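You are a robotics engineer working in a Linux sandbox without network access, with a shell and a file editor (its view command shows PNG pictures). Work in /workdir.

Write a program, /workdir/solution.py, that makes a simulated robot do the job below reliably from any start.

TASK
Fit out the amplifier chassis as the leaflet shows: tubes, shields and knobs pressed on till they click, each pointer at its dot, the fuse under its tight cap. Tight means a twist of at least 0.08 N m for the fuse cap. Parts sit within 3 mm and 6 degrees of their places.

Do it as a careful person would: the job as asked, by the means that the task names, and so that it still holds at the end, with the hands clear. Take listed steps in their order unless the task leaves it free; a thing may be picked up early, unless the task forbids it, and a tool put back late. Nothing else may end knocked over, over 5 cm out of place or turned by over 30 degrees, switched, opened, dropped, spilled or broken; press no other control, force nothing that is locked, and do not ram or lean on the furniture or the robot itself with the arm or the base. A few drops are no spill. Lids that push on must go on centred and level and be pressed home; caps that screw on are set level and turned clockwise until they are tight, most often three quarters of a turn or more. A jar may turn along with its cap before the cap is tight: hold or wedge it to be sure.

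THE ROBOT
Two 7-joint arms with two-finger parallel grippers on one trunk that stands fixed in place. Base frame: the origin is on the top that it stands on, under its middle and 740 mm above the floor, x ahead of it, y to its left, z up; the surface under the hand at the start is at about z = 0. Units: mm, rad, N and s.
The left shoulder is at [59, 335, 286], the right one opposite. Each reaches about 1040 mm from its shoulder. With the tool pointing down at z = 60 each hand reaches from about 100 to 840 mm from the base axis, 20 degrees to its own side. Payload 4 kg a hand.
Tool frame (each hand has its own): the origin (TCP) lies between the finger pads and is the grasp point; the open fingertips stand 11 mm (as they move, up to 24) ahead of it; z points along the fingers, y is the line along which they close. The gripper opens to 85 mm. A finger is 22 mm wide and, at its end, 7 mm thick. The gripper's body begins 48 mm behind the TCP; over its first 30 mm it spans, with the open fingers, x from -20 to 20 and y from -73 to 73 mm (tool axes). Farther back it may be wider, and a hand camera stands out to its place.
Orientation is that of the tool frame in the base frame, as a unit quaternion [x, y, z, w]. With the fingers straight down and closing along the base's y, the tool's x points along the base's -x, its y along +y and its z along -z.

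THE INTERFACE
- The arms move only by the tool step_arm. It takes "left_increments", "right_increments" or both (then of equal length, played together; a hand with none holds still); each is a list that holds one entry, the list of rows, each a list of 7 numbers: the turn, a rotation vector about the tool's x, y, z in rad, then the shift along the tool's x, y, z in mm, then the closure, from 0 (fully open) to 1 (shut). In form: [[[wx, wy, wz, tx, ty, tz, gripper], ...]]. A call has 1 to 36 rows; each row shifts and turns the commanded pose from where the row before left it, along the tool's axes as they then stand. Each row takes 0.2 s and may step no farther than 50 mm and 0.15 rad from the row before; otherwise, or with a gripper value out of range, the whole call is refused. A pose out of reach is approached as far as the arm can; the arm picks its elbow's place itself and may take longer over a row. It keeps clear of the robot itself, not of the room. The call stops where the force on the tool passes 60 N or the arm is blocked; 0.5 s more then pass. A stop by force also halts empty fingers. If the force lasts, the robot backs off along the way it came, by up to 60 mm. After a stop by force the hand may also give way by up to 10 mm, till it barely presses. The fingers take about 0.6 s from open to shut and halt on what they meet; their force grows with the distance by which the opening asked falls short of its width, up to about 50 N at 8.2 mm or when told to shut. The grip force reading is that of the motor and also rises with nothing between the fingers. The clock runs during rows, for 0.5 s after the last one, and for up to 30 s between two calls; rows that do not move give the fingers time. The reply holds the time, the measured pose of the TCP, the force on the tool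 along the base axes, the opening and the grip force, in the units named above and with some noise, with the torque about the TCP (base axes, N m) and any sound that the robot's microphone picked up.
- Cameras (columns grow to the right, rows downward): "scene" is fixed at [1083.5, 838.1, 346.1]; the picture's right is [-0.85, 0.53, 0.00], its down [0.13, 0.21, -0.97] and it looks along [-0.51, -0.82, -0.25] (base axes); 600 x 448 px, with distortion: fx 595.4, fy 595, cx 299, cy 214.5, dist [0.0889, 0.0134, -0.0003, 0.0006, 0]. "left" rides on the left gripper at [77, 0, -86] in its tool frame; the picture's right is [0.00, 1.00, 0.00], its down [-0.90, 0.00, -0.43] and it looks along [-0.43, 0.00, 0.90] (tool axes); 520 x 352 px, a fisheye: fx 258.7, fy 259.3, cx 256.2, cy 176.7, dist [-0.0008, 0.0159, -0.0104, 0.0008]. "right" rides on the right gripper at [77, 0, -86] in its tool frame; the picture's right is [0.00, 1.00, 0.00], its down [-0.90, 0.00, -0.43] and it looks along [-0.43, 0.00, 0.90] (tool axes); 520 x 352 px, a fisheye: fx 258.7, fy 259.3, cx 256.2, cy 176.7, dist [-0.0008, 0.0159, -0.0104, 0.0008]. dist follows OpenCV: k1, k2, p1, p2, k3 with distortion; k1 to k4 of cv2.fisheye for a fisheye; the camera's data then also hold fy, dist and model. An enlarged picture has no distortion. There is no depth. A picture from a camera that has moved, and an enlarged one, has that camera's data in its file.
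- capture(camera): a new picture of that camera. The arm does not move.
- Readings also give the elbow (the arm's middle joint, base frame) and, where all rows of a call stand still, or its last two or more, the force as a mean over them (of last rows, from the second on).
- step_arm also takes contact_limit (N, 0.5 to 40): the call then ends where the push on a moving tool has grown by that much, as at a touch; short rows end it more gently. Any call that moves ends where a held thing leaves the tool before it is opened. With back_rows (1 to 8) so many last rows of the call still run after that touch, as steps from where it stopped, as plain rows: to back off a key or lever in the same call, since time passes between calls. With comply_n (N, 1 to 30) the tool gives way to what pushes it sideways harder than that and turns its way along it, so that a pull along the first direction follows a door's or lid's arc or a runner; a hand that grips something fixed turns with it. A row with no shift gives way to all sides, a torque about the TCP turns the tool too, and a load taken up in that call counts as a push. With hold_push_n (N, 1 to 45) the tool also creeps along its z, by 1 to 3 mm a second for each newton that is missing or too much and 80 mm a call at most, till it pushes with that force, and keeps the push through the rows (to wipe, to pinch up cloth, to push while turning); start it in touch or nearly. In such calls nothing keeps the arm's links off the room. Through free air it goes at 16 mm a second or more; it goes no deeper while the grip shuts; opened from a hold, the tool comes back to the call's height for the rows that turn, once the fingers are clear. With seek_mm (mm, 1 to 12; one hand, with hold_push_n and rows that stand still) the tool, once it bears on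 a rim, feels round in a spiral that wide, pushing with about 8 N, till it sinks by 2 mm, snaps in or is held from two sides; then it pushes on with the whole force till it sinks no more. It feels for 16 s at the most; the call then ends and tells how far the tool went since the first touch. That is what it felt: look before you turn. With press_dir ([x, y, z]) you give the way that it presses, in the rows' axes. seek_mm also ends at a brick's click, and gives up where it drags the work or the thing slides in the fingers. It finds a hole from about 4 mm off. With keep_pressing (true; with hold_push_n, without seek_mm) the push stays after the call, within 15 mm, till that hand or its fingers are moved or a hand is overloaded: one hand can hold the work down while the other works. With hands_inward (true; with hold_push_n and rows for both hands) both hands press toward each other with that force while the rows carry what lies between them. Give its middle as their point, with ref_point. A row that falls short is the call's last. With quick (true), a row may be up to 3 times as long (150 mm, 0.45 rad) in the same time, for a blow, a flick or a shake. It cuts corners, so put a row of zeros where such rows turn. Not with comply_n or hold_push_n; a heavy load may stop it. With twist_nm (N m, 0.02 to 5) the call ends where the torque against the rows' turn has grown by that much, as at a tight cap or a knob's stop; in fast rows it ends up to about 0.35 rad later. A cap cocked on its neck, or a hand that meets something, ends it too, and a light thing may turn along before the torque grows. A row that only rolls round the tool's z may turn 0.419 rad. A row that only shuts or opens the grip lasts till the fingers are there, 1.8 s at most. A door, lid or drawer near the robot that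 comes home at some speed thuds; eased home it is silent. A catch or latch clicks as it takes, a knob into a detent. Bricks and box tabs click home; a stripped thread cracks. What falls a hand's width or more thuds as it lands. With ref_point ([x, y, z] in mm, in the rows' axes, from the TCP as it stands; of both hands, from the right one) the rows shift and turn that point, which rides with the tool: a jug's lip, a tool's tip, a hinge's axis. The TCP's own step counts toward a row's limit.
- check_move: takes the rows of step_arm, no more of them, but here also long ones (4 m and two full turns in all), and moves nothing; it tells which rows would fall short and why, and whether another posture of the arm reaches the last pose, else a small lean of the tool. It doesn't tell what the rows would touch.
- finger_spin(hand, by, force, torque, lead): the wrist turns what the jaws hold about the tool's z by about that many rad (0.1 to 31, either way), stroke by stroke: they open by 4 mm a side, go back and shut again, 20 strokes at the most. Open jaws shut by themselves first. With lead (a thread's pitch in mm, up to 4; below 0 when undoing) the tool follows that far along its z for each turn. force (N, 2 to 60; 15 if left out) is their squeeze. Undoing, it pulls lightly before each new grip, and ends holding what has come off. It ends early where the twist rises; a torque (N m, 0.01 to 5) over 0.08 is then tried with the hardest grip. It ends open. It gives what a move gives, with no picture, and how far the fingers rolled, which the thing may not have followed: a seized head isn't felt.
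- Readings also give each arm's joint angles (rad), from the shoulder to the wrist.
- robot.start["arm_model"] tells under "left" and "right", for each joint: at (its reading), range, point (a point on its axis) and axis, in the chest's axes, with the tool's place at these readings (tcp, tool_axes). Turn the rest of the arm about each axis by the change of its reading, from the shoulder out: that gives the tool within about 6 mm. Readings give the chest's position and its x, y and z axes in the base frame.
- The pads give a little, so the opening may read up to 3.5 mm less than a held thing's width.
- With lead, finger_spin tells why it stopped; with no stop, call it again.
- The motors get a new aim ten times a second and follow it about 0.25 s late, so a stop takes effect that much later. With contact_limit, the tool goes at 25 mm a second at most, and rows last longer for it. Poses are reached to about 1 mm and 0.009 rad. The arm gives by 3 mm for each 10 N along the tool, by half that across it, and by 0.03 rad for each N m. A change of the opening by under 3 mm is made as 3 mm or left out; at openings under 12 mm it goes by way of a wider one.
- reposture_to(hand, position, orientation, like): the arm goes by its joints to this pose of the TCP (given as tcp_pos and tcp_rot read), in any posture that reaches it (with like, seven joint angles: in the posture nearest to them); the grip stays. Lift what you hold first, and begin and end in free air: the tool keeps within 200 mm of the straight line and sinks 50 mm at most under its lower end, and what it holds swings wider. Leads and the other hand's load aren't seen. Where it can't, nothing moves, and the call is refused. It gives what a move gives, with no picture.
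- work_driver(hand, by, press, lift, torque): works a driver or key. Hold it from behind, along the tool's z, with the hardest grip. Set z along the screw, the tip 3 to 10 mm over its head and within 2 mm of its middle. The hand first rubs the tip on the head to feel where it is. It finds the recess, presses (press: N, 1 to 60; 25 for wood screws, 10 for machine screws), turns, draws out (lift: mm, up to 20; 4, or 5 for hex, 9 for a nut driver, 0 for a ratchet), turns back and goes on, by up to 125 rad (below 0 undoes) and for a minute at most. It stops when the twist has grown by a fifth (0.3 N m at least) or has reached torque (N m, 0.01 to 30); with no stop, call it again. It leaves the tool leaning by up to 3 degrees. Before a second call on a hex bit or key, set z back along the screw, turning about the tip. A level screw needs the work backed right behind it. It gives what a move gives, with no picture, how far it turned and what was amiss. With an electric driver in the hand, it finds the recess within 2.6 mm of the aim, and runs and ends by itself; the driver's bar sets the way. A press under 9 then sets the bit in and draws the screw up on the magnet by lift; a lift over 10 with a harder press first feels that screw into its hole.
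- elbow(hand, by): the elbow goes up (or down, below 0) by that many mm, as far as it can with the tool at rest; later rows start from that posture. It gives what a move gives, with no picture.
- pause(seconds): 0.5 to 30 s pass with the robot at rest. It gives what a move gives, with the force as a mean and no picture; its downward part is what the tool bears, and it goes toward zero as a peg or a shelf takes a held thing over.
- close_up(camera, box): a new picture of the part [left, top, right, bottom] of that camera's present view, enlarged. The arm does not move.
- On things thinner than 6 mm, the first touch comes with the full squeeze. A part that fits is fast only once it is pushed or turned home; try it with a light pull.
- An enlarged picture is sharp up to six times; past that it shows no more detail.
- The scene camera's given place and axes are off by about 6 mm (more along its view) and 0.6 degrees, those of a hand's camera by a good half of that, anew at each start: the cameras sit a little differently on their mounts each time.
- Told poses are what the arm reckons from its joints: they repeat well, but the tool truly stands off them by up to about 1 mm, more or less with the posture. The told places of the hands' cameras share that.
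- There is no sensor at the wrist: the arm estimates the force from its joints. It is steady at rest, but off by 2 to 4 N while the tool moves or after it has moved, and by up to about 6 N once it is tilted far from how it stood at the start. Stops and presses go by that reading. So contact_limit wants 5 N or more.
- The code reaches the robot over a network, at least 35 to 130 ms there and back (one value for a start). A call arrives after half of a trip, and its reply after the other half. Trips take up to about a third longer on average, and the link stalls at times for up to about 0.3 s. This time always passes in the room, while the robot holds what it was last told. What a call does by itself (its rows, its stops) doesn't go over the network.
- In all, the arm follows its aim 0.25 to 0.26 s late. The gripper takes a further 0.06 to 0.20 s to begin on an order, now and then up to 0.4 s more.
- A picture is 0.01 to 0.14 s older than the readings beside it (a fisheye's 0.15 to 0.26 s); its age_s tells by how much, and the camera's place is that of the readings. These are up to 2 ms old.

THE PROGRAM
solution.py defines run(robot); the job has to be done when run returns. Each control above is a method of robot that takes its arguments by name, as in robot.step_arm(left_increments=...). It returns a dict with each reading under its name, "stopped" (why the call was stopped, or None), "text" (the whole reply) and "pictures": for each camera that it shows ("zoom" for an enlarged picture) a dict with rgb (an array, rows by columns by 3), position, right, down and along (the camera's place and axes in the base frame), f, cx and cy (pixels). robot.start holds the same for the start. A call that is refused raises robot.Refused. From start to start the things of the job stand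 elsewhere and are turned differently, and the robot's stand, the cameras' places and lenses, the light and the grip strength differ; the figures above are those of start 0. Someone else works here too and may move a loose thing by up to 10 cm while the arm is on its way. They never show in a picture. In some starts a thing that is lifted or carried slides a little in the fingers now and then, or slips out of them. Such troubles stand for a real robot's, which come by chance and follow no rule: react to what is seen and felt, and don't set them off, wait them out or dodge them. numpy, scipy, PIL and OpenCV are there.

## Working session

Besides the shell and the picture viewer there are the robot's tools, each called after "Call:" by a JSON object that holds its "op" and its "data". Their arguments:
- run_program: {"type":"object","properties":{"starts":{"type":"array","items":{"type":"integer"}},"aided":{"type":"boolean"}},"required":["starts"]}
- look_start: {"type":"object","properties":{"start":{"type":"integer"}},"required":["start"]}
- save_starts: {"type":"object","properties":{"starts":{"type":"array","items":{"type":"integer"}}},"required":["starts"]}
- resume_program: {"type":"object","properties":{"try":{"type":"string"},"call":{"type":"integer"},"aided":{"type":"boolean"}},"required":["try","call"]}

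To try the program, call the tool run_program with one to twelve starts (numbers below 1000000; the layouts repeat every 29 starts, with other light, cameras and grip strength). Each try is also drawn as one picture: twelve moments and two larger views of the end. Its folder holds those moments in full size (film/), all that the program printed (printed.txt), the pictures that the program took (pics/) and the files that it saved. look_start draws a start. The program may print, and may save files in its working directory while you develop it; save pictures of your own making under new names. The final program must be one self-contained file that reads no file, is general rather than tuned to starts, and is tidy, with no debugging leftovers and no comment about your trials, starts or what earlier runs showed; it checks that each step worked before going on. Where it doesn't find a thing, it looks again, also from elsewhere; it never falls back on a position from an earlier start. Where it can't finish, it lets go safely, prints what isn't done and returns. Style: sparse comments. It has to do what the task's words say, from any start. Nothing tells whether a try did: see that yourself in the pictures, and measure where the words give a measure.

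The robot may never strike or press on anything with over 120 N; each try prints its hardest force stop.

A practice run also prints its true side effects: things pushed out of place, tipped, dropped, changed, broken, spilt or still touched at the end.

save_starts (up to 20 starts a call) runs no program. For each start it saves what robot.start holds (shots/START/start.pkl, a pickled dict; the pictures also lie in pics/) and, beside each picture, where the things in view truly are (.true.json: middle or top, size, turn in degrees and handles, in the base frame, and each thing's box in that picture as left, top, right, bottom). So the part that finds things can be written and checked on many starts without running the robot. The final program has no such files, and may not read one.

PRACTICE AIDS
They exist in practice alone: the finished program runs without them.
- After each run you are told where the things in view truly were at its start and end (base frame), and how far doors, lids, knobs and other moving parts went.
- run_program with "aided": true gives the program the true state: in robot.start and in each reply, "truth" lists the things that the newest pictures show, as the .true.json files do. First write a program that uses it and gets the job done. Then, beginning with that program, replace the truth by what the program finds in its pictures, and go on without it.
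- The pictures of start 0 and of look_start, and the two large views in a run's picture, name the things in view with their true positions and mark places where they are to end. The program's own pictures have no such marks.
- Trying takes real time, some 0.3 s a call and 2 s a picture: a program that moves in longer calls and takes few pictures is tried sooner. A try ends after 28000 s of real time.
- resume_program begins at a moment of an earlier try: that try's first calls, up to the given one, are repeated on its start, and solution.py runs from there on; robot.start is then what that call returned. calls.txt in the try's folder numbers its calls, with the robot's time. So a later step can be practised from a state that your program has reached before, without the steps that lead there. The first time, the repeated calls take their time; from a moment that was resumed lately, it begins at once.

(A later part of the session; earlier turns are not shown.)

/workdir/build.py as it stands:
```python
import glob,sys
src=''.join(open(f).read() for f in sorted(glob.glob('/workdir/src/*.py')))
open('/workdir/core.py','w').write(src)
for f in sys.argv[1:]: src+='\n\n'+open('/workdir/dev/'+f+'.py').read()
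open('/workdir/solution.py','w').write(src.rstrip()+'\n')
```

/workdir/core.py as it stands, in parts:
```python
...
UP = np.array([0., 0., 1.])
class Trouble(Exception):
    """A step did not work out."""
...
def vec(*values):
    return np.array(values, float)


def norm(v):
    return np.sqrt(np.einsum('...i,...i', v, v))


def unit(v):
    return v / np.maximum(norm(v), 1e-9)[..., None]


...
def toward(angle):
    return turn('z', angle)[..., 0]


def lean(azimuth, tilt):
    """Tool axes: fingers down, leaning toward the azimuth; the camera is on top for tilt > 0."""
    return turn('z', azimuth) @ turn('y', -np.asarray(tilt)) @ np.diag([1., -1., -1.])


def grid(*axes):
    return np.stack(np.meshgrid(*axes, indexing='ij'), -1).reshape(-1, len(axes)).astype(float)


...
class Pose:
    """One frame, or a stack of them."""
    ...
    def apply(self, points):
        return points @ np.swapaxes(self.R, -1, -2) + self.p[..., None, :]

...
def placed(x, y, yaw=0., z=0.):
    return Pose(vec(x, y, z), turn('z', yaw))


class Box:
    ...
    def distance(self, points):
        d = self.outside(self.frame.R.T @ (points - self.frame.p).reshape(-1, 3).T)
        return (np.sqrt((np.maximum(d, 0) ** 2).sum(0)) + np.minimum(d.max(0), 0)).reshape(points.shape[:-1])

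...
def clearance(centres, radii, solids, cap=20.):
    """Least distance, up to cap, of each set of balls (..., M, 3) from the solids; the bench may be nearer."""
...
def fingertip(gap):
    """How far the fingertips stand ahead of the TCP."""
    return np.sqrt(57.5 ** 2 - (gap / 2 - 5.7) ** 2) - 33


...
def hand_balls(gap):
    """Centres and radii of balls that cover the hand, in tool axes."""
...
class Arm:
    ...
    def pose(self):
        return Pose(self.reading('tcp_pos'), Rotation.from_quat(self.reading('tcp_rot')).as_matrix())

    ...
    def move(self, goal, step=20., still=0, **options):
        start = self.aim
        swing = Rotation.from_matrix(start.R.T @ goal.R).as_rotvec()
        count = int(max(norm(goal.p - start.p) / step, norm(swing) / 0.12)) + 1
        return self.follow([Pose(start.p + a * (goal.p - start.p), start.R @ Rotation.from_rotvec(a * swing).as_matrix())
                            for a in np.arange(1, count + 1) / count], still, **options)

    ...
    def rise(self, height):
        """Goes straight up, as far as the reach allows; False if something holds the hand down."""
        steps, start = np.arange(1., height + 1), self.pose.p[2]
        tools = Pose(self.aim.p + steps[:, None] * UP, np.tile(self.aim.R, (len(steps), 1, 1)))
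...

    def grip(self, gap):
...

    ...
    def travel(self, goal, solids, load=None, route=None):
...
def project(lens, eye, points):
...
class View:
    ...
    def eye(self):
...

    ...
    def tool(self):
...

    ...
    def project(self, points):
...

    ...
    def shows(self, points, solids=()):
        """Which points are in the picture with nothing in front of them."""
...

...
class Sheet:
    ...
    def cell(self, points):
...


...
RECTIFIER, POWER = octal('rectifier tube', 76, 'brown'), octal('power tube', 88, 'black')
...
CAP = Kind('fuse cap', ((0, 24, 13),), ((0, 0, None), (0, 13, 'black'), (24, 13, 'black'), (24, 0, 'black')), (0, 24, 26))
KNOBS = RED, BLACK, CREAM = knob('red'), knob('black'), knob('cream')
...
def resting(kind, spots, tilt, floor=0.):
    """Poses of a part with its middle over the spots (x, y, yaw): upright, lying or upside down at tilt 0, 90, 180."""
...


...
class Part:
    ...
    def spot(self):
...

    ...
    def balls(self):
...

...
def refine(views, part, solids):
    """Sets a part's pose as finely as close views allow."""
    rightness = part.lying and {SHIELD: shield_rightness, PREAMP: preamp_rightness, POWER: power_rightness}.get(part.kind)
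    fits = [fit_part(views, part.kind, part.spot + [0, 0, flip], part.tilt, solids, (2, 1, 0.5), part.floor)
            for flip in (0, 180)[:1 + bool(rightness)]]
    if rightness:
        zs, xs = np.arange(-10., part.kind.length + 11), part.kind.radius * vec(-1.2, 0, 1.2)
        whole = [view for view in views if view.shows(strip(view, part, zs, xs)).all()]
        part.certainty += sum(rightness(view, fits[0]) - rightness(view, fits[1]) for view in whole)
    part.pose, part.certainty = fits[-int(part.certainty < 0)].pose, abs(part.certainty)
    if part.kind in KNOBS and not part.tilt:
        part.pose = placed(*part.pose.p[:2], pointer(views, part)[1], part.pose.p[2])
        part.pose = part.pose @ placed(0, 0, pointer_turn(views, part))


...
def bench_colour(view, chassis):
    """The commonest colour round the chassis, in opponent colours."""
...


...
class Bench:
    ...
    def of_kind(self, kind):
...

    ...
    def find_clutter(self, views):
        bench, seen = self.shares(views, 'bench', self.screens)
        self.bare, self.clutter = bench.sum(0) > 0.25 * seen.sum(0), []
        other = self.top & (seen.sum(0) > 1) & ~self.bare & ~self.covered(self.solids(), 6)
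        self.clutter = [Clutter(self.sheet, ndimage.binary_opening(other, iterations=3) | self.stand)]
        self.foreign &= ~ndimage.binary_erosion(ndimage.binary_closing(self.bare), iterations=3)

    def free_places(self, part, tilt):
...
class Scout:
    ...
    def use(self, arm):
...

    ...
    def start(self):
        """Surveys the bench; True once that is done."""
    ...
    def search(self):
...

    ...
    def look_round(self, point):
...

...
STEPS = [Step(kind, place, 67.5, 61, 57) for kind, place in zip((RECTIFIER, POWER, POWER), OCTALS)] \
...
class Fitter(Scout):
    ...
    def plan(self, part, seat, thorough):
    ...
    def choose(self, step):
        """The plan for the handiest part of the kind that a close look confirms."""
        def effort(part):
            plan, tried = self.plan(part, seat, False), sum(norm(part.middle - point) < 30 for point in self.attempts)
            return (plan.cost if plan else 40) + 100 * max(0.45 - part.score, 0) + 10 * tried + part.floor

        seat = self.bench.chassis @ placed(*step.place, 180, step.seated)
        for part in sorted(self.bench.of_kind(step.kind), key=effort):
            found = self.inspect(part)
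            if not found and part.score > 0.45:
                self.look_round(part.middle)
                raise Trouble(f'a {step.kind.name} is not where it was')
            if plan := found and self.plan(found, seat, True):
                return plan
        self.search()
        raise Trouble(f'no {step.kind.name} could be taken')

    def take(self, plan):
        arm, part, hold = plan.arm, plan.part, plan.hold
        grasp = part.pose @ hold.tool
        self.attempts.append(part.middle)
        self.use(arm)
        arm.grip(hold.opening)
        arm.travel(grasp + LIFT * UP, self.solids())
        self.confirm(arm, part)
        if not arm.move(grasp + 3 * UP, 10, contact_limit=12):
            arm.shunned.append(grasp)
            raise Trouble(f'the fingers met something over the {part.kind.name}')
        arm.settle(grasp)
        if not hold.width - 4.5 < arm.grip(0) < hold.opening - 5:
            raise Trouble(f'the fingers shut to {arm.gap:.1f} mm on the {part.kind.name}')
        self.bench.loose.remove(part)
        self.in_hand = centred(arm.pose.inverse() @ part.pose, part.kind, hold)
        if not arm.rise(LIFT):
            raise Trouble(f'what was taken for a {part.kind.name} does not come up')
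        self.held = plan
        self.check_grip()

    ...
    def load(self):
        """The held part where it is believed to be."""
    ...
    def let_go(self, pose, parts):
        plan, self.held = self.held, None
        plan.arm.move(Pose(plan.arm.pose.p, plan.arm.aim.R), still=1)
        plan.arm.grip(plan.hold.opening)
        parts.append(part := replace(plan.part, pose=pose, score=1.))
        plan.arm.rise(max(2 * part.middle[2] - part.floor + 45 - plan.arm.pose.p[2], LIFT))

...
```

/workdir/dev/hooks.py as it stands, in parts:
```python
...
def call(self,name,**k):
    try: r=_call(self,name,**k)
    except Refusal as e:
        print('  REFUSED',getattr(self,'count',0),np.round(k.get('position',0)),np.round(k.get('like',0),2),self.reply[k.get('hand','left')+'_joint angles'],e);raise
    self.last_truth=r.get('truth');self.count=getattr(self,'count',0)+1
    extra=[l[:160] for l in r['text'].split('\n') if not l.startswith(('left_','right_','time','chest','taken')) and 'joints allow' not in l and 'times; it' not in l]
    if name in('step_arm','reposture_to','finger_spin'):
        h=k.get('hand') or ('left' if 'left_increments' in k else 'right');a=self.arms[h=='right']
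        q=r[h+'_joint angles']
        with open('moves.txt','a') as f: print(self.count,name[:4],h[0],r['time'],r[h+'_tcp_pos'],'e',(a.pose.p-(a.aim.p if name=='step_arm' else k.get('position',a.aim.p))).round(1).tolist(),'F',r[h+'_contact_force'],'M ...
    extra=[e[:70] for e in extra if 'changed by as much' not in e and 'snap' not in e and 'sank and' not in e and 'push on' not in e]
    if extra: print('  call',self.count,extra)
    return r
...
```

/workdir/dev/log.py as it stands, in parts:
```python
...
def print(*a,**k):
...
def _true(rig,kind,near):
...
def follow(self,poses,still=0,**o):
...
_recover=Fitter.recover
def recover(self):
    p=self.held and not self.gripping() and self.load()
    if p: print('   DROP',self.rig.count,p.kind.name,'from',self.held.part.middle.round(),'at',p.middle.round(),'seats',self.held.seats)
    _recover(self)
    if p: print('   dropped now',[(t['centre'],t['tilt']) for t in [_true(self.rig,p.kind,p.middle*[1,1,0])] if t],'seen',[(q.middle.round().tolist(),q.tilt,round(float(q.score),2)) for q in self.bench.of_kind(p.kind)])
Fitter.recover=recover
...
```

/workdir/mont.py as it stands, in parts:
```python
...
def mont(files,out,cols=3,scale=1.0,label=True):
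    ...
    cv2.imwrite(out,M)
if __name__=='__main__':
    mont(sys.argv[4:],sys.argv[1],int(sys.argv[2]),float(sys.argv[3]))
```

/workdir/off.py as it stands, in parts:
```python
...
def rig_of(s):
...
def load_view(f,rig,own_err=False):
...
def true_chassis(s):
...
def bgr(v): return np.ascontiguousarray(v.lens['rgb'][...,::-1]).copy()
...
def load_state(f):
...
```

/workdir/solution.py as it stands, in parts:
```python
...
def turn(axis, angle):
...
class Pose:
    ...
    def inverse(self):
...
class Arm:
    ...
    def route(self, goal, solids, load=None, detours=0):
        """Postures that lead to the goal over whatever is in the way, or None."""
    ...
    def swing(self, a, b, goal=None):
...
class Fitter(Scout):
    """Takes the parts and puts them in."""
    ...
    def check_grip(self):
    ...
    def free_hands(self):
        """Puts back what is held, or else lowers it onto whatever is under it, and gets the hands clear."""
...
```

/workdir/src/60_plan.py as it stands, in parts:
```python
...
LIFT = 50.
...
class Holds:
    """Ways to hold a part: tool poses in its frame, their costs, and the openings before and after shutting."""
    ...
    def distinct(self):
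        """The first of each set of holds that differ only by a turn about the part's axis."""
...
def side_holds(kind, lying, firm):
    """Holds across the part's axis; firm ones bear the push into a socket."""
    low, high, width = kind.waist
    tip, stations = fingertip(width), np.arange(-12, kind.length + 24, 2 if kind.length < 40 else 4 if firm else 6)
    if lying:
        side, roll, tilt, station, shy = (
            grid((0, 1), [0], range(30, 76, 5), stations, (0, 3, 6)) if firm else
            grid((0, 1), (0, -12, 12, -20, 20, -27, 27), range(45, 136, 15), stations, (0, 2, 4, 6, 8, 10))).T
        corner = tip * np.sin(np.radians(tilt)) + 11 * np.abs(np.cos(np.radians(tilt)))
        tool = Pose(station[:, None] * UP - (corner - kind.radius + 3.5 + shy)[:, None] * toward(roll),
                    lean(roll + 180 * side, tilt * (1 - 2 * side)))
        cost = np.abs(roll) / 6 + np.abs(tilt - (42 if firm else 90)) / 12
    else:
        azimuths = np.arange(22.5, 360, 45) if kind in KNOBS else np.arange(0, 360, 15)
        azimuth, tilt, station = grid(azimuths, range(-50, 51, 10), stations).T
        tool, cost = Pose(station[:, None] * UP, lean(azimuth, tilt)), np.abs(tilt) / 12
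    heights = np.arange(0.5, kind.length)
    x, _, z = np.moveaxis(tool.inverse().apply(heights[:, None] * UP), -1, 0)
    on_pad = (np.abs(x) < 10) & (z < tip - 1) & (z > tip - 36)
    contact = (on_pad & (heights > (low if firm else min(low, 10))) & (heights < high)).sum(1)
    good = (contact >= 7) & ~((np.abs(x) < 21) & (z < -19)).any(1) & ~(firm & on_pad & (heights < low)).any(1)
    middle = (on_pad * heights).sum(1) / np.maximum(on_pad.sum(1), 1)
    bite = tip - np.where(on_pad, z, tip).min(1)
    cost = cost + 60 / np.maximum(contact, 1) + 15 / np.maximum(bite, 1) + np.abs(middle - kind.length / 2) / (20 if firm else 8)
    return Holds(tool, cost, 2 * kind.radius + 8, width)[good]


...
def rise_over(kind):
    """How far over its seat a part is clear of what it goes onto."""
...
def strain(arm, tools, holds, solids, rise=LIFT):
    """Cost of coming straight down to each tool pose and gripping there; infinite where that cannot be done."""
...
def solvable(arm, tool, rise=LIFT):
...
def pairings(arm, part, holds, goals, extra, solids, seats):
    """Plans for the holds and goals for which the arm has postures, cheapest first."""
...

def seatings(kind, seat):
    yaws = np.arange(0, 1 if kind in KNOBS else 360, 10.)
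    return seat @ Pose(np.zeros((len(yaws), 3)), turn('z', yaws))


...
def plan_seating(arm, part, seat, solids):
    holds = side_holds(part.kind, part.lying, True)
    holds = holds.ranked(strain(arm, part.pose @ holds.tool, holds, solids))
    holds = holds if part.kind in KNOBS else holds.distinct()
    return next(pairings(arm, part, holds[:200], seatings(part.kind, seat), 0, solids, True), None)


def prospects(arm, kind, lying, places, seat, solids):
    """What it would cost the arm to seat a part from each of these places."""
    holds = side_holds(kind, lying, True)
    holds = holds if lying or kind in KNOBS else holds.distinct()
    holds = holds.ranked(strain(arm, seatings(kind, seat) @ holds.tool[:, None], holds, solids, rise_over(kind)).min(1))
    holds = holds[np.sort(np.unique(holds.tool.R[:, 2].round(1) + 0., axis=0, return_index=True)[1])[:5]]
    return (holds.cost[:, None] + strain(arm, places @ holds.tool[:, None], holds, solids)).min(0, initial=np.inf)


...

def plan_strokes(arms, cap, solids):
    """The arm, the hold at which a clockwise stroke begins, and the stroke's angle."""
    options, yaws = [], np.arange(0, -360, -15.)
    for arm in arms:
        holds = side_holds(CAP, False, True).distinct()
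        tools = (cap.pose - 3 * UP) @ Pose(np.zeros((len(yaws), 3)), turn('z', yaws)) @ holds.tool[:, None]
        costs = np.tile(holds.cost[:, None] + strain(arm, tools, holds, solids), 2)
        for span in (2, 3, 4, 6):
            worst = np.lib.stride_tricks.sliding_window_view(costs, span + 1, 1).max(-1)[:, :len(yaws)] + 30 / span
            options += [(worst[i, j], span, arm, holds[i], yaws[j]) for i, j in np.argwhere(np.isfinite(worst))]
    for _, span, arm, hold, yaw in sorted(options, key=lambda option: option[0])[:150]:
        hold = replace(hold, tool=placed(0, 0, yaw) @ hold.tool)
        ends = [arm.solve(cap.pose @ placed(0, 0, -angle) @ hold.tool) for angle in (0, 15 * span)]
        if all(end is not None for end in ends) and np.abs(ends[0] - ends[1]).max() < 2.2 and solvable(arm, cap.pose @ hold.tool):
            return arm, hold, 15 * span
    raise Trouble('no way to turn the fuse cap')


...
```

```bash
cd /workdir && export OMP_NUM_THREADS=1 OPENBLAS_NUM_THREADS=1 && cat > ed.py <<'E'
def sub(f,a,b):
    import glob
    f=glob.glob('/workdir/src/'+f+'*')[0] if '/' not in f else f
    s=open(f).read(); assert s.count(a)==1,(f,a,s.count(a)); open(f,'w').write(s.replace(a,b))
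E
python3 - <<'E'
from ed import sub
sub('60','''(heights > (low if firm else min(low, 10)))''','''(heights > (low if firm else 10 * (kind.length > 70) + min(low, 8) * (40 < kind.length < 70)))''')
sub('60','''def seatings(kind, seat):
    yaws = np.arange(0, 1 if kind in KNOBS else 360, 10.)
''','''def seatings(kind, lying, seat):
    """The poses in which a part may be seated; for a lying knob they only stand for getting it upright."""
    yaws = np.arange(0, 1 if kind in KNOBS and not lying else 360, 10.)
''')
sub('60','''    holds = holds if part.kind in KNOBS else holds.distinct()
    return next(pairings(arm, part, holds[:200], seatings(part.kind, seat), 0, solids, True), None)''','''    holds = holds if part.kind in KNOBS else holds.distinct()
    return next(pairings(arm, part, holds[:200], seatings(part.kind, part.lying, seat), 0, solids, True), None)''')
sub('60','''strain(arm, seatings(kind, seat) @ holds.tool[:, None], holds, solids, rise_over(kind)).min(1))''','''strain(arm, seatings(kind, lying, seat) @ holds.tool[:, None], holds, solids, rise_over(kind)).min(1))''')
sub('60','''def plan_strokes(arms, cap, solids):''','''def plan_push(arms, part, bench):
    """The arm, and the poses between which its shut fingers push a hemmed-in part to where it can be gripped."""
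    kind, others, grips, options = part.kind, bench.solids(part), side_holds(part.kind, True, False), []
    quarter, tilt, height, shy = grid(range(0, 360, 90), range(-15, 46, 15), np.arange(8, 2 * kind.radius - 5, 4), (12, 18, 26)).T
    for angle, length in itertools.product(range(0, 360, 90), (20, 40, 60)):
        way, R = toward(part.spot[2] + angle), lean(part.spot[2] + quarter, tilt)
        moved = part.pose + length * way
        path = np.linspace(part.balls[0], part.balls[0] + length * way, 5)
        walls, loose = (min(solid.distance(path[1:]).min() for solid in solids) - kind.radius
                        for solids in (bench.fixtures + bench.clutter, others))
        if walls < -4 or not bench.top[bench.sheet.cell(path + 30 * way)].all():
            continue
        later = min((grips.cost + strain(arm, moved @ grips.tool, grips, others)).min() for arm in arms)
        back = shy + (kind.radius if angle % 180 else kind.length / 2)
        tips = part.middle + (height - kind.radius)[:, None] * UP - back[:, None] * way
        starts, shut = Pose(tips - fingertip(0) * R[..., 2], R), Holds(None, None, 0., 0.)
        ends = starts + (length + shy - 9)[:, None] * way
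        for arm in arms:
            costs = min(later, 60) - min(loose, 0) + np.abs(tilt) / 12 + height / 4 \\
                + strain(arm, starts, shut, others + part.solids) + strain(arm, ends, shut, bench.fixtures + bench.clutter)
            options += [(costs[i], arm, starts[i], ends[i]) for i in np.argsort(costs)[:5] if np.isfinite(costs[i])]
    return next((option[1:] for option in sorted(options, key=lambda option: option[0])
                 if solvable(option[1], option[2]) and solvable(option[1], option[3])), None)


def plan_strokes(arms, cap, solids):''')
sub('80','''                return plan
        self.search()
''','''                return plan
            if push := found and found.lying and found.score > 0.45 and plan_push(self.arms, found, self.bench):
                self.push(*push)
                self.look_round(found.middle)
                raise Trouble(f'the {step.kind.name} was hemmed in and has been pushed aside')
        self.search()
''')
sub('80','''    def take(self, plan):
''','''    def push(self, arm, start, end):
        self.use(arm)
        arm.grip(0)
        arm.travel(start + LIFT * UP, self.solids())
        if arm.move(start, 5, contact_limit=9):
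            arm.move(end, 4, contact_limit=9)
            arm.move(arm.aim + 4 * unit(start.p - end.p))
        arm.rise(LIFT)

    def take(self, plan):
''')
sub('80','''replace(plan.part, pose=pose, score=1.))''','''replace(plan.part, pose=pose, score=1., certainty=plan.part.certainty or 0.1))''')
sub('45','''            for flip in (0, 180)[:1 + bool(rightness)]]''','''            for flip in (0, 180)[:1 + part.lying]]''')
sub('50','''        self.foreign &= ~ndimage.binary_erosion(ndimage.binary_closing(self.bare), iterations=3)
''','''        if first:
            self.foreign &= ~ndimage.binary_erosion(self.bare, iterations=8)
''')
sub('50','''        self.bare, self.clutter = bench.sum(0) > 0.25 * seen.sum(0), []
''','''        first, self.bare, self.clutter = self.bare is None, bench.sum(0) > 0.25 * seen.sum(0), []
''')
E
grep -n "min(low" src/60_plan.py; python3 build.py hooks log; cat > t48.py <<'E'
from off import *
import time
F=load_state('runs/031_start24/s0644.pkl');b=F.bench;step=STEPS[11];seat=b.chassis@placed(*step.place,180,step.seated)
part=b.of_kind(RED)[0]
for kind in (RED,CAP):
  part=Part(kind,resting(kind,vec((714,320,10)),180)[0]);b.loose=[p for p in b.loose if norm(p.middle-part.middle)>20]+[part]
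  for i in range(3):
    t=time.time();pl=F.plan(part,seat,True)
    print(kind.name,part.tilt,pl and (pl.arm.side,pl.seats,round(pl.cost),(part.pose@pl.hold.tool).z,(part.pose@pl.hold.tool).p,(pl.goal@pl.hold.tool).z,(pl.goal@pl.hold.tool).p),round(time.time()-t,1))
    if not pl or pl.seats: break
    spin=pl.goal
    b.loose.remove(part);part=Part(kind,resting(kind,Part(kind,pl.goal).spot[None],Part(kind,pl.goal).tilt)[0]);b.loose.append(part)
F=load_state('runs/031_start23/s0203.pkl');b=F.bench
part=[p for p in b.of_kind(POWER) if p.score>.5][0]
t=time.time();r=plan_push(F.arms,part,b);print(r and (r[0].side,r[1].p,r[1].z,r[2].p),time.time()-t)
E
python3 t48.py
```

```text
59:    contact = (on_pad & (heights > (low if firm else 10 * (kind.length > 70) + min(low, 8) * (40 < kind.length < 70))) & (heights < high)).sum(1)
red knob 180 ('left', False, 38, array([ 0.58, -0.41, -0.71]), array([702.21, 328.26,  27.  ]), array([-0.59, -0.22, -0.78]), array([454.94, 385.66,  30.15])) 2.4
red knob 90 None 3.5
fuse cap 180 ('left', False, 35, array([ 0.71, -0.5 , -0.5 ]), array([700.23, 329.64,  30.  ]), array([-0.38, -0.32, -0.87]), array([405.79, 367.79,  29.81])) 6.2
fuse cap 90 ('right', True, 15, array([ 0.66,  0.56, -0.5 ]), array([379.74, 345.94,  25.04]), array([ 0.31,  0.39, -0.87]), array([679.09, -87.52,  86.  ])) 0.3
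('left', array([749.64,   9.02,  47.39]), array([ 0.26, -0.01, -0.97]), array([672.75,  13.05,  47.39])) 1.0501086711883545
```

```bash
cd /workdir && export OMP_NUM_THREADS=1 OPENBLAS_NUM_THREADS=1 && python3 - <<'E'
from ed import sub
sub('60','''10 * (kind.length > 70) + min(low, 8) * (40 < kind.length < 70))''','''min(low, 10) * (kind not in KNOBS))''')
sub('60','''        holds = replace(holds, tool=spin @ holds.tool)
''','''        centres, radii = hand_balls(holds.width)
        holds = holds[clearance((resting(kind, np.zeros((1, 3)), tilt) @ holds.tool).apply(centres), radii, []) > 0.5]
        holds = replace(holds, tool=spin @ holds.tool)
''')
E
python3 build.py hooks log; python3 t48.py
```

```text
red knob 180 ('left', False, 38, array([ 0.58, -0.41, -0.71]), array([702.21, 328.26,  27.  ]), array([-0.59, -0.22, -0.78]), array([454.94, 385.66,  30.15])) 2.8
red knob 90 ('right', False, 38, array([ 0.73,  0.27, -0.63]), array([421.1 , 373.34,  28.37]), array([-0.35,  0.61, -0.71]), array([ 568.2 , -257.98,   28.  ])) 3.0
red knob 0 ('right', True, 12, array([ 0.,  0., -1.]), array([ 560.  , -243.78,   30.  ]), array([ 0.,  0., -1.]), array([686.6, -78.1,  88. ])) 0.1
fuse cap 180 ('left', False, 33, array([ 0.58, -0.41, -0.71]), array([701.49, 328.76,  28.  ]), array([-0.66, -0.24, -0.71]), array([455.04, 385.7 ,  28.27])) 4.4
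fuse cap 90 ('right', True, 15, array([ 0.81,  0.3 , -0.5 ]), array([424.96, 374.75,  25.04]), array([ 0.31,  0.39, -0.87]), array([679.09, -87.52,  86.  ])) 0.1
('left', array([749.64,   9.02,  47.39]), array([ 0.26, -0.01, -0.97]), array([672.75,  13.05,  47.39])) 1.062065839767456
```

```bash
cd /workdir && cat > dev/drops.py <<'E'
_CFG=eval(open('/workdir/dev/drops.txt').read())
STEPS[:]=[STEPS[i] for i in _CFG['steps']]
_rng=np.random.default_rng(_CFG.get('seed',0));_drops={}
_carry2=Fitter.carry
def carry(self,goal,h):
    n=len(self.bench.fitted);arm=self.held.arm
    if _drops.get(n,0)<_CFG['per'] and not self.held.part.tilt*(self.held.part.kind.length<30):
        if not _drops: globals()['_rng']=np.random.default_rng(int(self.bench.chassis.p[0]+self.bench.chassis.p[1])+_CFG.get('seed',0))
        _drops[n]=_drops.get(n,0)+1;f=_rng.choice(_CFG['where'])
        if f>0:
            r=np.array(arm.route(goal@self.in_hand.inverse()+h*UP,self.solids(),Part(self.held.part.kind,self.in_hand).balls,3))
            L=np.r_[0,np.cumsum(np.abs(np.diff(r,axis=0)).max(1))];s=f*L[-1];q=np.array([np.interp(s,L,c) for c in r.T]);r=[*r[L<s],q]
            for a,b in zip(r,r[1:]): arm.swing(a,b)
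        else:
            t=arm.aim;arm.move(Pose(t.p+_rng.uniform(0,25)*UP,t.R@turn('y',_rng.uniform(-25,25))))
        print('   INJECT',f);arm.grip(self.held.hold.opening+4);arm.follow([],still=3);arm.grip(0);self.check_grip()
    _carry2(self,goal,h)
Fitter.carry=carry
_persist=Fitter.persist
def persist(self,action,rounds):
    try: _persist(self,action,min(rounds,_CFG.get('rounds',10)))
    except Trouble as t:
        if not hasattr(action,'args'): raise
        n=action.args[0];print('Stopped step',n,t);self.free_hands();self.dropped=None
        if len(self.bench.fitted)==n: self.bench.fitted.append(Part(STEPS[n].kind,placed(0,0,0,-500)))
Fitter.persist=persist
if not _CFG.get('tighten'): Fitter.tighten=lambda self,cap:None
E
python3 - <<'E'
from ed import sub
sub('dev/log.py','''    _recover(self)
    if p: print('   dropped now',[(t['centre'],t['tilt']) for t in [_true(self.rig,p.kind,p.middle*[1,1,0])] if t],''','''    self.rig.seen={};_recover(self)
    if p: print('   dropped now',[(t['centre'],t['tilt']) for t in self.rig.seen.values() if t['name'].replace('pointer ','').replace('cartridge ','')==p.kind.name],''')
sub('dev/hooks.py','''    self.last_truth=r.get('truth');''','''    if hasattr(self,'seen'): self.seen.update({(t['name'],tuple(np.round(np.array(t['centre'])/15))):t for t in r.get('truth') or []})
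    self.last_truth=r.get('truth');''')
E
echo "dict(steps=[10,11,12,13,14],per=2,where=[0,0,.15,.3,.5],rounds=10)" > dev/drops.txt; python3 build.py hooks log drops; grep -n "open('/workdir" solution.py | cut -c1-100
```

```text
2048:_CFG=eval(open('/workdir/dev/drops.txt').read())
```

Call:
{"op": "run_program", "data": {"starts": [0,24,19], "aided": true}}

```text
start 0: the program ran to its end; ended at 3185 s after 1755 calls; force stops 0; side effects: amp fuse cap on the floor; picture: runs/032_start0/film.png
truly, at the start (base frame, mm): amplifier chassis middle [650.0, 20.0, 58.0], turned 90.0 degrees; cartridge fuse middle [780.0, -250.0, 22.0], turned 94.0 degrees; rectifier tube middle [676.0, -287.0, 48.0], turned 94.0 degrees; power tube middle [598.0, -337.0, 16.0], turned 10.0 degrees; power tube middle [528.0, -212.0, 16.0], turned -38.0 degrees; preamp tube middle [634.0, -436.0, 11.0], turned -4.0 degrees; preamp tube middle [740.0, -282.0, 41.0], turned 94.0 degrees; preamp tube middle [737.0, -224.0, 41.0], turned 94.0 degrees; tube shield middle [598.0, 308.0, 15.0], turned 10.0 degrees; tube shield middle [480.0, 364.0, 15.0], turned 76.0 degrees; tube shield middle [619.0, 379.0, 15.0], turned 113.0 degrees; fuse cap middle [749.0, 384.0, 12.0], turned 29.0 degrees; red pointer knob middle [671.0, 302.0, 9.0], turned 108.0 degrees; black pointer knob middle [725.0, 329.0, 9.0], turned 171.0 degrees; black pointer knob middle [517.0, 433.0, 9.0], turned 12.0 degrees; cream pointer knob middle [658.0, 241.0, 9.0], turned -25.0 degrees
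truly, at the end (base frame, mm): 
Trying again: the fuse cap slipped out.
Trying again: no fuse cap could be taken.
Trying again: a fuse cap is not where it was.
Trying again: no fuse cap could be taken.
Trying again: a fuse cap is not where it was.
Trying again: a fuse cap is not where it was.
Trying again: no fuse cap could be taken.
Trying again: a fuse cap is not where it was.
Trying again: the fuse cap slipped out.
Trying again: a fuse cap is not where it was.
Stopped step
Trying again: the arm was held up on its way.
Trying again: a red knob is not where it was.
Trying again: no red knob could be taken.
Trying again: no red knob could be taken.
Trying again: no red knob could be taken.
Trying again: no red knob could be taken.
Trying again: the red knob has been moved.
Trying again: a red knob is not where it was.
Trying again: no red knob could be taken.
Trying again: no red knob could be taken.
Stopped step
Trying again: the black knob slipped out.
Trying again: the black knob slipped out.
Trying again: a black knob is not where it was.
Trying again: the black knob slipped out.
Trying again: no black knob could be taken.
Trying again: the fingers shut to 12.8 mm on the black knob.
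Trying again: the fingers shut to 12.8 mm on the black knob.
Trying again: the fingers shut to 6.0 mm on the black knob.
Trying again: no black knob could be taken.
Trying again: the fingers shut to 0.0 mm on the black knob.
Trying again: no black knob could be taken.
Trying again: no black knob could be taken.
Stopped step
Trying again: no cream knob could be taken.
Trying again: no cream knob could be taken.
Trying again: no cream knob could be taken.
Trying again: no cream knob could be taken.
Trying again: no place to look from.
Trying again: no place to look from.
Trying again: no cream knob could be taken.
Trying again: no cream knob could be taken.
Trying again: the cream knob slipped out.
Trying again: no cream knob could be taken.
Stopped step
All parts are fitted.

start 24: the program ran to its end; ended at 3208 s after 1579 calls; force stops 9, the hardest at 60 N; side effects: amp fuse cap on the floor; picture: runs/032_start24/film.png
truly, at the start (base frame, mm): amplifier chassis middle [626.0, 11.0, 58.0], turned 91.0 degrees; cartridge fuse middle [774.0, -288.0, 22.0], turned 82.0 degrees; rectifier tube middle [664.0, -301.0, 48.0], turned 82.0 degrees; power tube middle [596.0, -344.0, 16.0], turned 136.0 degrees; power tube middle [672.0, -243.0, 54.0], turned 82.0 degrees; preamp tube middle [690.0, -433.0, 11.0], turned 2.0 degrees; preamp tube middle [728.0, -310.0, 41.0], turned 82.0 degrees; preamp tube middle [737.0, -253.0, 41.0], turned 82.0 degrees; tube shield middle [563.0, 258.0, 15.0], turned 114.0 degrees; tube shield middle [564.0, 337.0, 32.0], turned 105.0 degrees; tube shield middle [569.0, 400.0, 15.0], turned 160.0 degrees; fuse cap middle [718.0, 400.0, 12.0], turned -31.0 degrees; red pointer knob middle [765.0,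 327.0, 9.0], turned -52.0 degrees; black pointer knob middle [800.0, 249.0, 9.0], turned -53.0 degrees; black pointer knob middle [672.0, 334.0, 9.0], turned 18.0 degrees; cream pointer knob middle [638.0, 237.0, 9.0], turned -112.0 degrees
truly, at the end (base frame, mm): amplifier chassis middle [626.0, 11.0, 58.0], turned 91.0 degrees; cartridge fuse middle [774.0, -288.0, 22.0], turned 82.0 degrees; rectifier tube middle [664.0, -301.0, 48.0], turned 82.0 degrees; power tube middle [596.0, -344.0, 16.0], turned 136.0 degrees; power tube middle [672.0, -243.0, 54.0], turned 82.0 degrees; preamp tube middle [690.0, -433.0, 11.0], turned 2.0 degrees; preamp tube middle [728.0, -310.0, 41.0], turned 82.0 degrees; preamp tube middle [737.0, -253.0, 41.0], turned 82.0 degrees; tube shield middle [514.0, 234.0, 15.0], turned -159.0 degrees; tube shield middle [564.0, 337.0, 32.0], turned 105.0 degrees; tube shield middle [569.0, 400.0, 15.0], turned 160.0 degrees; fuse cap middle [1634.0, -155.0, -727.0], turned -98.0 degrees; red pointer knob middle [686.0, -78.0, 67.0], turned 91.0 degrees; black pointer knob middle [685.0, -18.0, 67.0], turned 91.0 degrees; black pointer knob middle [744.0, 238.0, 9.0], turned -150.0 degrees; cream pointer knob middle [622.0, 204.0, 12.0], turned -172.0 degrees
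Trying again: the fuse cap slipped out.
Trying again: no fuse cap could be taken.
Trying again: a fuse cap is not where it was.
Trying again: a fuse cap is not where it was.
Trying again: no fuse cap could be taken.
Trying again: a fuse cap is not where it was.
Trying again: a fuse cap is not where it was.
Trying again: a fuse cap is not where it was.
Trying again: no fuse cap could be taken.
Trying again: a fuse cap is not where it was.
Stopped step
Trying again: the red knob slipped out.
Trying again: the red knob slipped out.
Trying again: the arm was held up on its way.
Trying again: the red knob slipped out.
Trying again: the red knob would not go in.
Trying again: the red knob would not go in.
Trying again: the black knob slipped out.
Trying again: the black knob slipped out.
Trying again: a black knob is not where it was.
Trying again: a black knob is not where it was.
Trying again: a black knob is not where it was.
Trying again: a black knob is not where it was.
Trying again: no black knob could be taken.
Trying again: a black knob is not where it was.
Trying again: the black knob has been moved.
Trying again: no black knob could be taken.
Trying again: a black knob is not where it was.
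Trying again: no black knob could be taken.
Stopped step
Trying again: the cream knob slipped out.
Trying again: the cream knob was hemmed in and has been pushed aside.
Trying again: the cream knob has been moved.
Trying again: the fingers shut to 6.7 mm on the cream knob.
Trying again: the fingers shut to 0.0 mm on the cream knob.
Trying again: the cream knob was hemmed in and has been pushed aside.
Trying again: the cream knob has been moved.
Trying again: the fingers shut to 6.7 mm on the cream knob.
Trying again: the fingers shut to 0.0 mm on the cream knob.
Trying again: no cream knob could be taken.
Stopped step
All parts are fitted.

start 19: the program ran to its end; ended at 3232 s after 1561 calls; force stops 1, the hardest at 60 N; side effects: none; picture: runs/032_start19/film.png
truly, at the start (base frame, mm): amplifier chassis middle [649.0, 368.0, 58.0], turned 84.0 degrees; rectifier tube middle [636.0, 42.0, 48.0], turned 93.0 degrees; power tube middle [556.0, 31.0, 16.0], turned -159.0 degrees; power tube middle [633.0, 100.0, 54.0], turned 93.0 degrees; preamp tube middle [691.0, -90.0, 11.0], turned -3.0 degrees; preamp tube middle [701.0, 45.0, 41.0], turned 93.0 degrees; preamp tube middle [698.0, 103.0, 41.0], turned 93.0 degrees; tube shield middle [556.0, 623.0, 15.0], turned 126.0 degrees; tube shield middle [551.0, 693.0, 32.0], turned 76.0 degrees; tube shield middle [494.0, 718.0, 15.0], turned -91.0 degrees; fuse cap middle [722.0, 656.0, 12.0], turned 150.0 degrees; red pointer knob middle [627.0, 649.0, 9.0], turned 87.0 degrees; black pointer knob middle [720.0, 594.0, 9.0], turned 69.0 degrees; black pointer knob middle [732.0, 779.0, 9.0], turned 174.0 degrees; cream pointer knob middle [639.0, 602.0, 9.0], turned 175.0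 degrees; amplifier leaflet middle [398.0, 418.0, 133.0], turned 90.0 degrees
truly, at the end (base frame, mm): 
truly, parts that move: teal tape mailer tuck flap turns from 90 (shut) to 0 (open) degrees: -0 at the start, -0 to -0 on the way, -0 at the end
Trying again: the fuse cap slipped out.
Trying again: the fuse cap slipped out.
Trying again: a fuse cap is not where it was.
Trying again: the fuse cap would not go in.
Trying again: the fuse cap would not go in.
Trying again: a fuse cap is not where it was.
Trying again: the fuse cap would not go in.
Trying again: the fuse cap would not go in.
Trying again: the fuse cap would not go in.
Trying again: a fuse cap is not where it was.
Stopped step
Trying again: the red knob slipped out.
Trying again: the red knob slipped out.
Trying again: the red knob slipped out.
Trying again: the red knob was hemmed in and has been pushed aside.
Trying again: no red knob could be taken.
Trying again: the red knob was hemmed in and has been pushed aside.
Trying again: the red knob was hemmed in and has been pushed aside.
Trying again: the red knob would not go in.
Trying again: no red knob could be taken.
Trying again: the fingers shut to 13.7 mm on the red knob.
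Stopped step
Trying again: the black knob slipped out.
Trying again: the black knob slipped out.
Trying again: the black knob slipped out.
Trying again: no black knob could be taken.
Trying again: the fingers shut to 13.7 mm on the black knob.
Trying again: the black knob has been moved.
Trying again: no black knob could be taken.
Trying again: the black knob has been moved.
Trying again: no black knob could be taken.
Trying again: a black knob is not where it was.
Trying again: the black knob has been moved.
Trying again: a black knob is not where it was.
Stopped step
Trying again: the cream knob slipped out.
Trying again: the cream knob slipped out.
Trying again: no cream knob could be taken.
Trying again: the fingers shut to 6.7 mm on the cream knob.
Trying again: no cream knob could be taken.
Trying again: the cream knob has been moved.
Trying again: no cream knob could be taken.
All parts are fitted.
```

```bash
cd /workdir; for s in 19; do echo "#### $s"; grep -vE "^Trying|REFUSED|SEARCH|call [0-9]+ \[|release off" runs/032_start$s/log.txt | sed 's/np.float64//g; s/array//g; s/  */ /g' | cut -c1-190 | head -90; done
```

```text
#### 19
== fuse cap call 68 cpu 30
 74 fuse cap left seat [722. 656. 12.] 0 cost 12 score 0.74
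 [pick] fuse cap [-0.5 0.5 0. ] tilt 0 / 0.0 yaw 0 
 INJECT 0.0
 DROP 86 fuse cap from [722. 656. 12.] at [722. 655. 72.] seats True
 dropped now [([685.0, 644.0, 13.0], 90)] seen [([687.0, 646.0, 13.0], 90, 0.72)]
 104 fuse cap left seat [686. 645. 12.] 0 cost 12 score 0.77
 [pick] fuse cap [-1. -0.8 1. ] tilt 90 / 0.0 yaw 0 !!
 INJECT 0.0
 DROP 116 fuse cap from [686. 645. 12.] at [681. 642. 83.] seats True
 dropped now [([657.0, 622.0, 12.0], 180)] seen [([658.0, 623.0, 12.0], 0, 0.66)]
 not confirmed fuse cap [658. 623. 12.] 0.66 view 40 [('red knob', ([628., 649., 10.]), (0.82)), ('cream knob', ([642., 603., 10.]), (0.75)), ('black knob', ([658., 623., 10.]), (0.64))]
 152 fuse cap left seat [658. 622. 12.] 0 cost 17 score 0.74
 [pick] fuse cap [-0.9 -0.2 0. ] tilt 180 / 0.0 yaw 0 !!
 [held] fuse cap [-1.3 -0. -0. ] tilt 180 / 0.2 yaw 0 !!
 SEEK 171 5 False
 SEEK 177 7 False
 SEEK 183 10 False
 [held] fuse cap [-1.3 -0.4 0. ] tilt 180 / 0.3 yaw 0 !!
 200 fuse cap left seat [659. 622. 12.] 0 cost 17 score 0.75
 [pick] fuse cap [-0.9 -0.2 0. ] tilt 180 / 0.0 yaw 0 !!
 [held] fuse cap [-0.6 -0.4 1.3] tilt 178 / 0.1 yaw 0 !!
 SEEK 219 5 False
 SEEK 225 7 False
 SEEK 233 10 False
 [held] fuse cap [-1. -1.3 1.5] tilt 179 / 0.2 yaw 0 !!
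 not confirmed fuse cap [659. 622. 12.] 1.0 view 53 [('red knob', ([629., 648., 10.]), (0.82)), ('cream knob', ([641., 602., 10.]), (0.77)), ('black knob', ([659., 622., 10.]), (0.68))]
 267 fuse cap left seat [659. 622. 12.] 0 cost 16 score 0.74
 [held] fuse cap [-0.6 -0.3 0.3] tilt 180 / 0.0 yaw 0 !!
 SEEK 286 5 False
 SEEK 293 7 False
 SEEK 303 10 False
 [held] fuse cap [-0.9 -0.5 0.3] tilt 180 / 0.1 yaw 0 !!
 320 fuse cap left seat [660. 622. 12.] 0 cost 14 score 0.76
 [pick] fuse cap [-1.4 -0.7 0. ] tilt 180 / 0.0 yaw 0 !!
 [held] fuse cap [-1.3 0.1 0.3] tilt 180 / 0.1 yaw 0 !!
 SEEK 343 5 False
 SEEK 349 7 False
 SEEK 356 10 False
 [held] fuse cap [-1.2 -0.5 -0.3] tilt 180 / 0.1 yaw 0 !!
 373 fuse cap left seat [661. 622. 12.] 0 cost 15 score 0.74
 [pick] fuse cap [-0.9 -0.2 -0. ] tilt 180 / 0.0 yaw 0 !!
 [held] fuse cap [-1.5 -0.3 0.3] tilt 180 / 0.2 yaw 0 !!
 SEEK 396 5 False
 SEEK 402 7 False
 SEEK 411 10 False
 [held] fuse cap [-1.1 0. 0.7] tilt 180 / 0.3 yaw 0 !!
 not confirmed fuse cap [661. 622. 12.] 1.0 view 70 [('cream knob', ([641., 602., 10.]), (0.78)), ('black knob', ([661., 622., 10.]), (0.66)), ('red knob', ([628., 649., 10.]), (0.81))]
Stopped step 0 a fuse cap is not where it was
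== red knob call 438 cpu 89
 445 red knob left seat [628. 650. 9.] 0 cost 11 score 0.91
 [pick] red knob [-1.4 -0.7 -0.5] tilt 0 / 0.0 yaw 0 
 INJECT 0.0
 DROP 458 red knob from [628. 650. 9.] at [623. 653. 67.] seats True
 dropped now [([600.0, 659.0, 9.0], 0)] seen [([602.0, 660.0, 10.0], 0, 0.86)]
 477 red knob left seat [602. 660. 9.] 0 cost 11 score 0.91
 [pick] red knob [-1.8 -0.7 -0.5] tilt 0 / 0.0 yaw 0 
 INJECT 0.3
 DROP 490 red knob from [602. 660. 9.] at [688. 458. 190.] seats True
 dropped now [([721.0, 471.0, 67.0], 96)] seen [([723.0, 469.0, 64.0], 0, 0.48)]
 507 red knob left seat [723. 471. 64.] 0 cost 14 score 0.47
 [pick] red knob [-2.3 0.3 3.5] tilt 96 / 0.0 yaw 32 !!
 [held] red knob [-0.3 0.9 4.8] tilt 96 / 0.1 yaw 32 !!
 SEEK 525 5 False
 SEEK 533 7 True
 DROP 543 red knob from [723. 471. 64.] at [689. 280. 60.] seats True
 dropped now [([681.0, 287.0, 67.0], 96)] seen [([684.0, 285.0, 68.0], 90, 0.55)]
 690 red knob left seat [653. 276. 64.] 0 cost 14 score 0.47
 [pick] red knob [0. 1.5 3.5] tilt 96 / 0.0 yaw -42 !!
 [held] red knob [-2.2 1.2 3.7] tilt 98 / 0.1 yaw -43 !!
 SEEK 707 5 True
 SEEK 728 5 True
 [held] red knob [-0.3 -1.5 14.8] tilt 41 / 0.1 yaw 39 !!
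 802 red knob left shift to [392. 691.] [698. 261. 68.] 90 cost 36 score 0.39
 [pick] red knob [-49.5 6. -4. ] tilt 0 / 96.0 yaw -150 !!
Stopped step 1 the fingers shut to 13.7 mm on the red knob
== black knob call 812 cpu 177
 820 black knob left seat [721. 595. 9.] 0 cost 13 score 0.74
 [pick] black knob [-1. -0.5 -0.5] tilt 0 / 0.0 yaw 0 
 INJECT 0.0
 DROP 837 black knob from [721. 595. 9.] at [723. 596. 74.] seats True
 dropped now [([728.0, 584.0, 12.0], 96), ([732.0, 779.0, 9.0], 0)] seen [([730.0, 585.0, 10.0], 0, 0.59), ([732.0, 778.0, 10.0], 0, 0.67)]
 855 black knob left seat [732. 780. 10.] 0 cost 15 score 0.75
 [pick] black knob [-0.5 -0.5 -0.5] tilt 0 / 0.0 yaw 0 
 INJECT 0.15
 DROP 867 black knob from [732. 780. 10.] at [748. 708. 68.] seats True
 dropped now [([728.0, 584.0, 12.0], 96), ([753.0, 713.0, 9.0], 0)] seen [([753.0, 713.0, 10.0], 0, 0.65), ([729.0, 585.0, 9.0], 0, 0.57)]
 885 black knob left seat [754. 713. 10.] 0 cost 14 score 0.79
 [pick] black knob [-0.6 -0.2 -0.5] tilt 0 / 0.0 yaw -1 
 [held] black knob [-0.6 0.4 0.3] tilt 0 / 0.2 yaw 0 
```

```bash
cd /workdir && export OMP_NUM_THREADS=1 OPENBLAS_NUM_THREADS=1 && cat > t49.py <<'E'
from off import *
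import sys
SM={'fuse cap':CAP,'red pointer knob':RED,'black pointer knob':BLACK,'cream pointer knob':CREAM}
def cases(d):
    s=int(d.split('start')[-1]);rig=rig_of(s);C=true_chassis(s%29);out={}
    for f in sorted(glob.glob(d+'/v*.pkl')):
        dd=pickle.load(open(f,'rb'));arm=rig.arms[dd['side']=='right']
        if arm.bench_colour is None and dd['tag']=='sweep': arm.bench_colour=bench_colour(load_view(f,rig),C)
        if dd['tag']!='examine': continue
        v=load_view(f,rig,True);arm.mount=Pose(*dd['mount'])
        for t in dd['truth'] or []:
            P=vec(*t['centre'])
            if t['name'] in SM and norm(v.eye.p-P)<300 and v.shows(P+grid((-18,18),(-18,18),[0])).all():
                out.setdefault((t['name'],*t['centre'],t['tilt'],t['yaw']),[]).append(v)
    return out
def crop(v,P,r=28,n=150):
    u=v.project(P[None])[0];k=int(r*v.lens['f']/norm(v.eye.p-P))
    return cv2.resize(cv2.getRectSubPix(bgr(v),(2*k,2*k),tuple(map(float,u))),(n,n),interpolation=cv2.INTER_CUBIC)
if __name__=='__main__':
    ims=[]
    for d in sys.argv[1:]:
        last=None
        for k,vs in cases(d).items():
            if k[4]>10 and len(vs)>1 and not(last and last[0]==k[0] and norm(vec(*k[1:4])-last[1:4])<6):
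                last=k
                for v in vs[:2]:
                    im=crop(v,vec(*k[1:4]));im=np.clip(255*(im/255.)**.7,0,255).astype('u1');cv2.putText(im,f'{k[0][:5]} {k[4]} z{k[3]:.0f}',(2,12),0,.4,(255,255,255));ims.append(im)
    print(len(ims));mont(ims[:60],'v/m.png',10,1)
E
python3 t49.py runs/032_start*
```

```text
38
```

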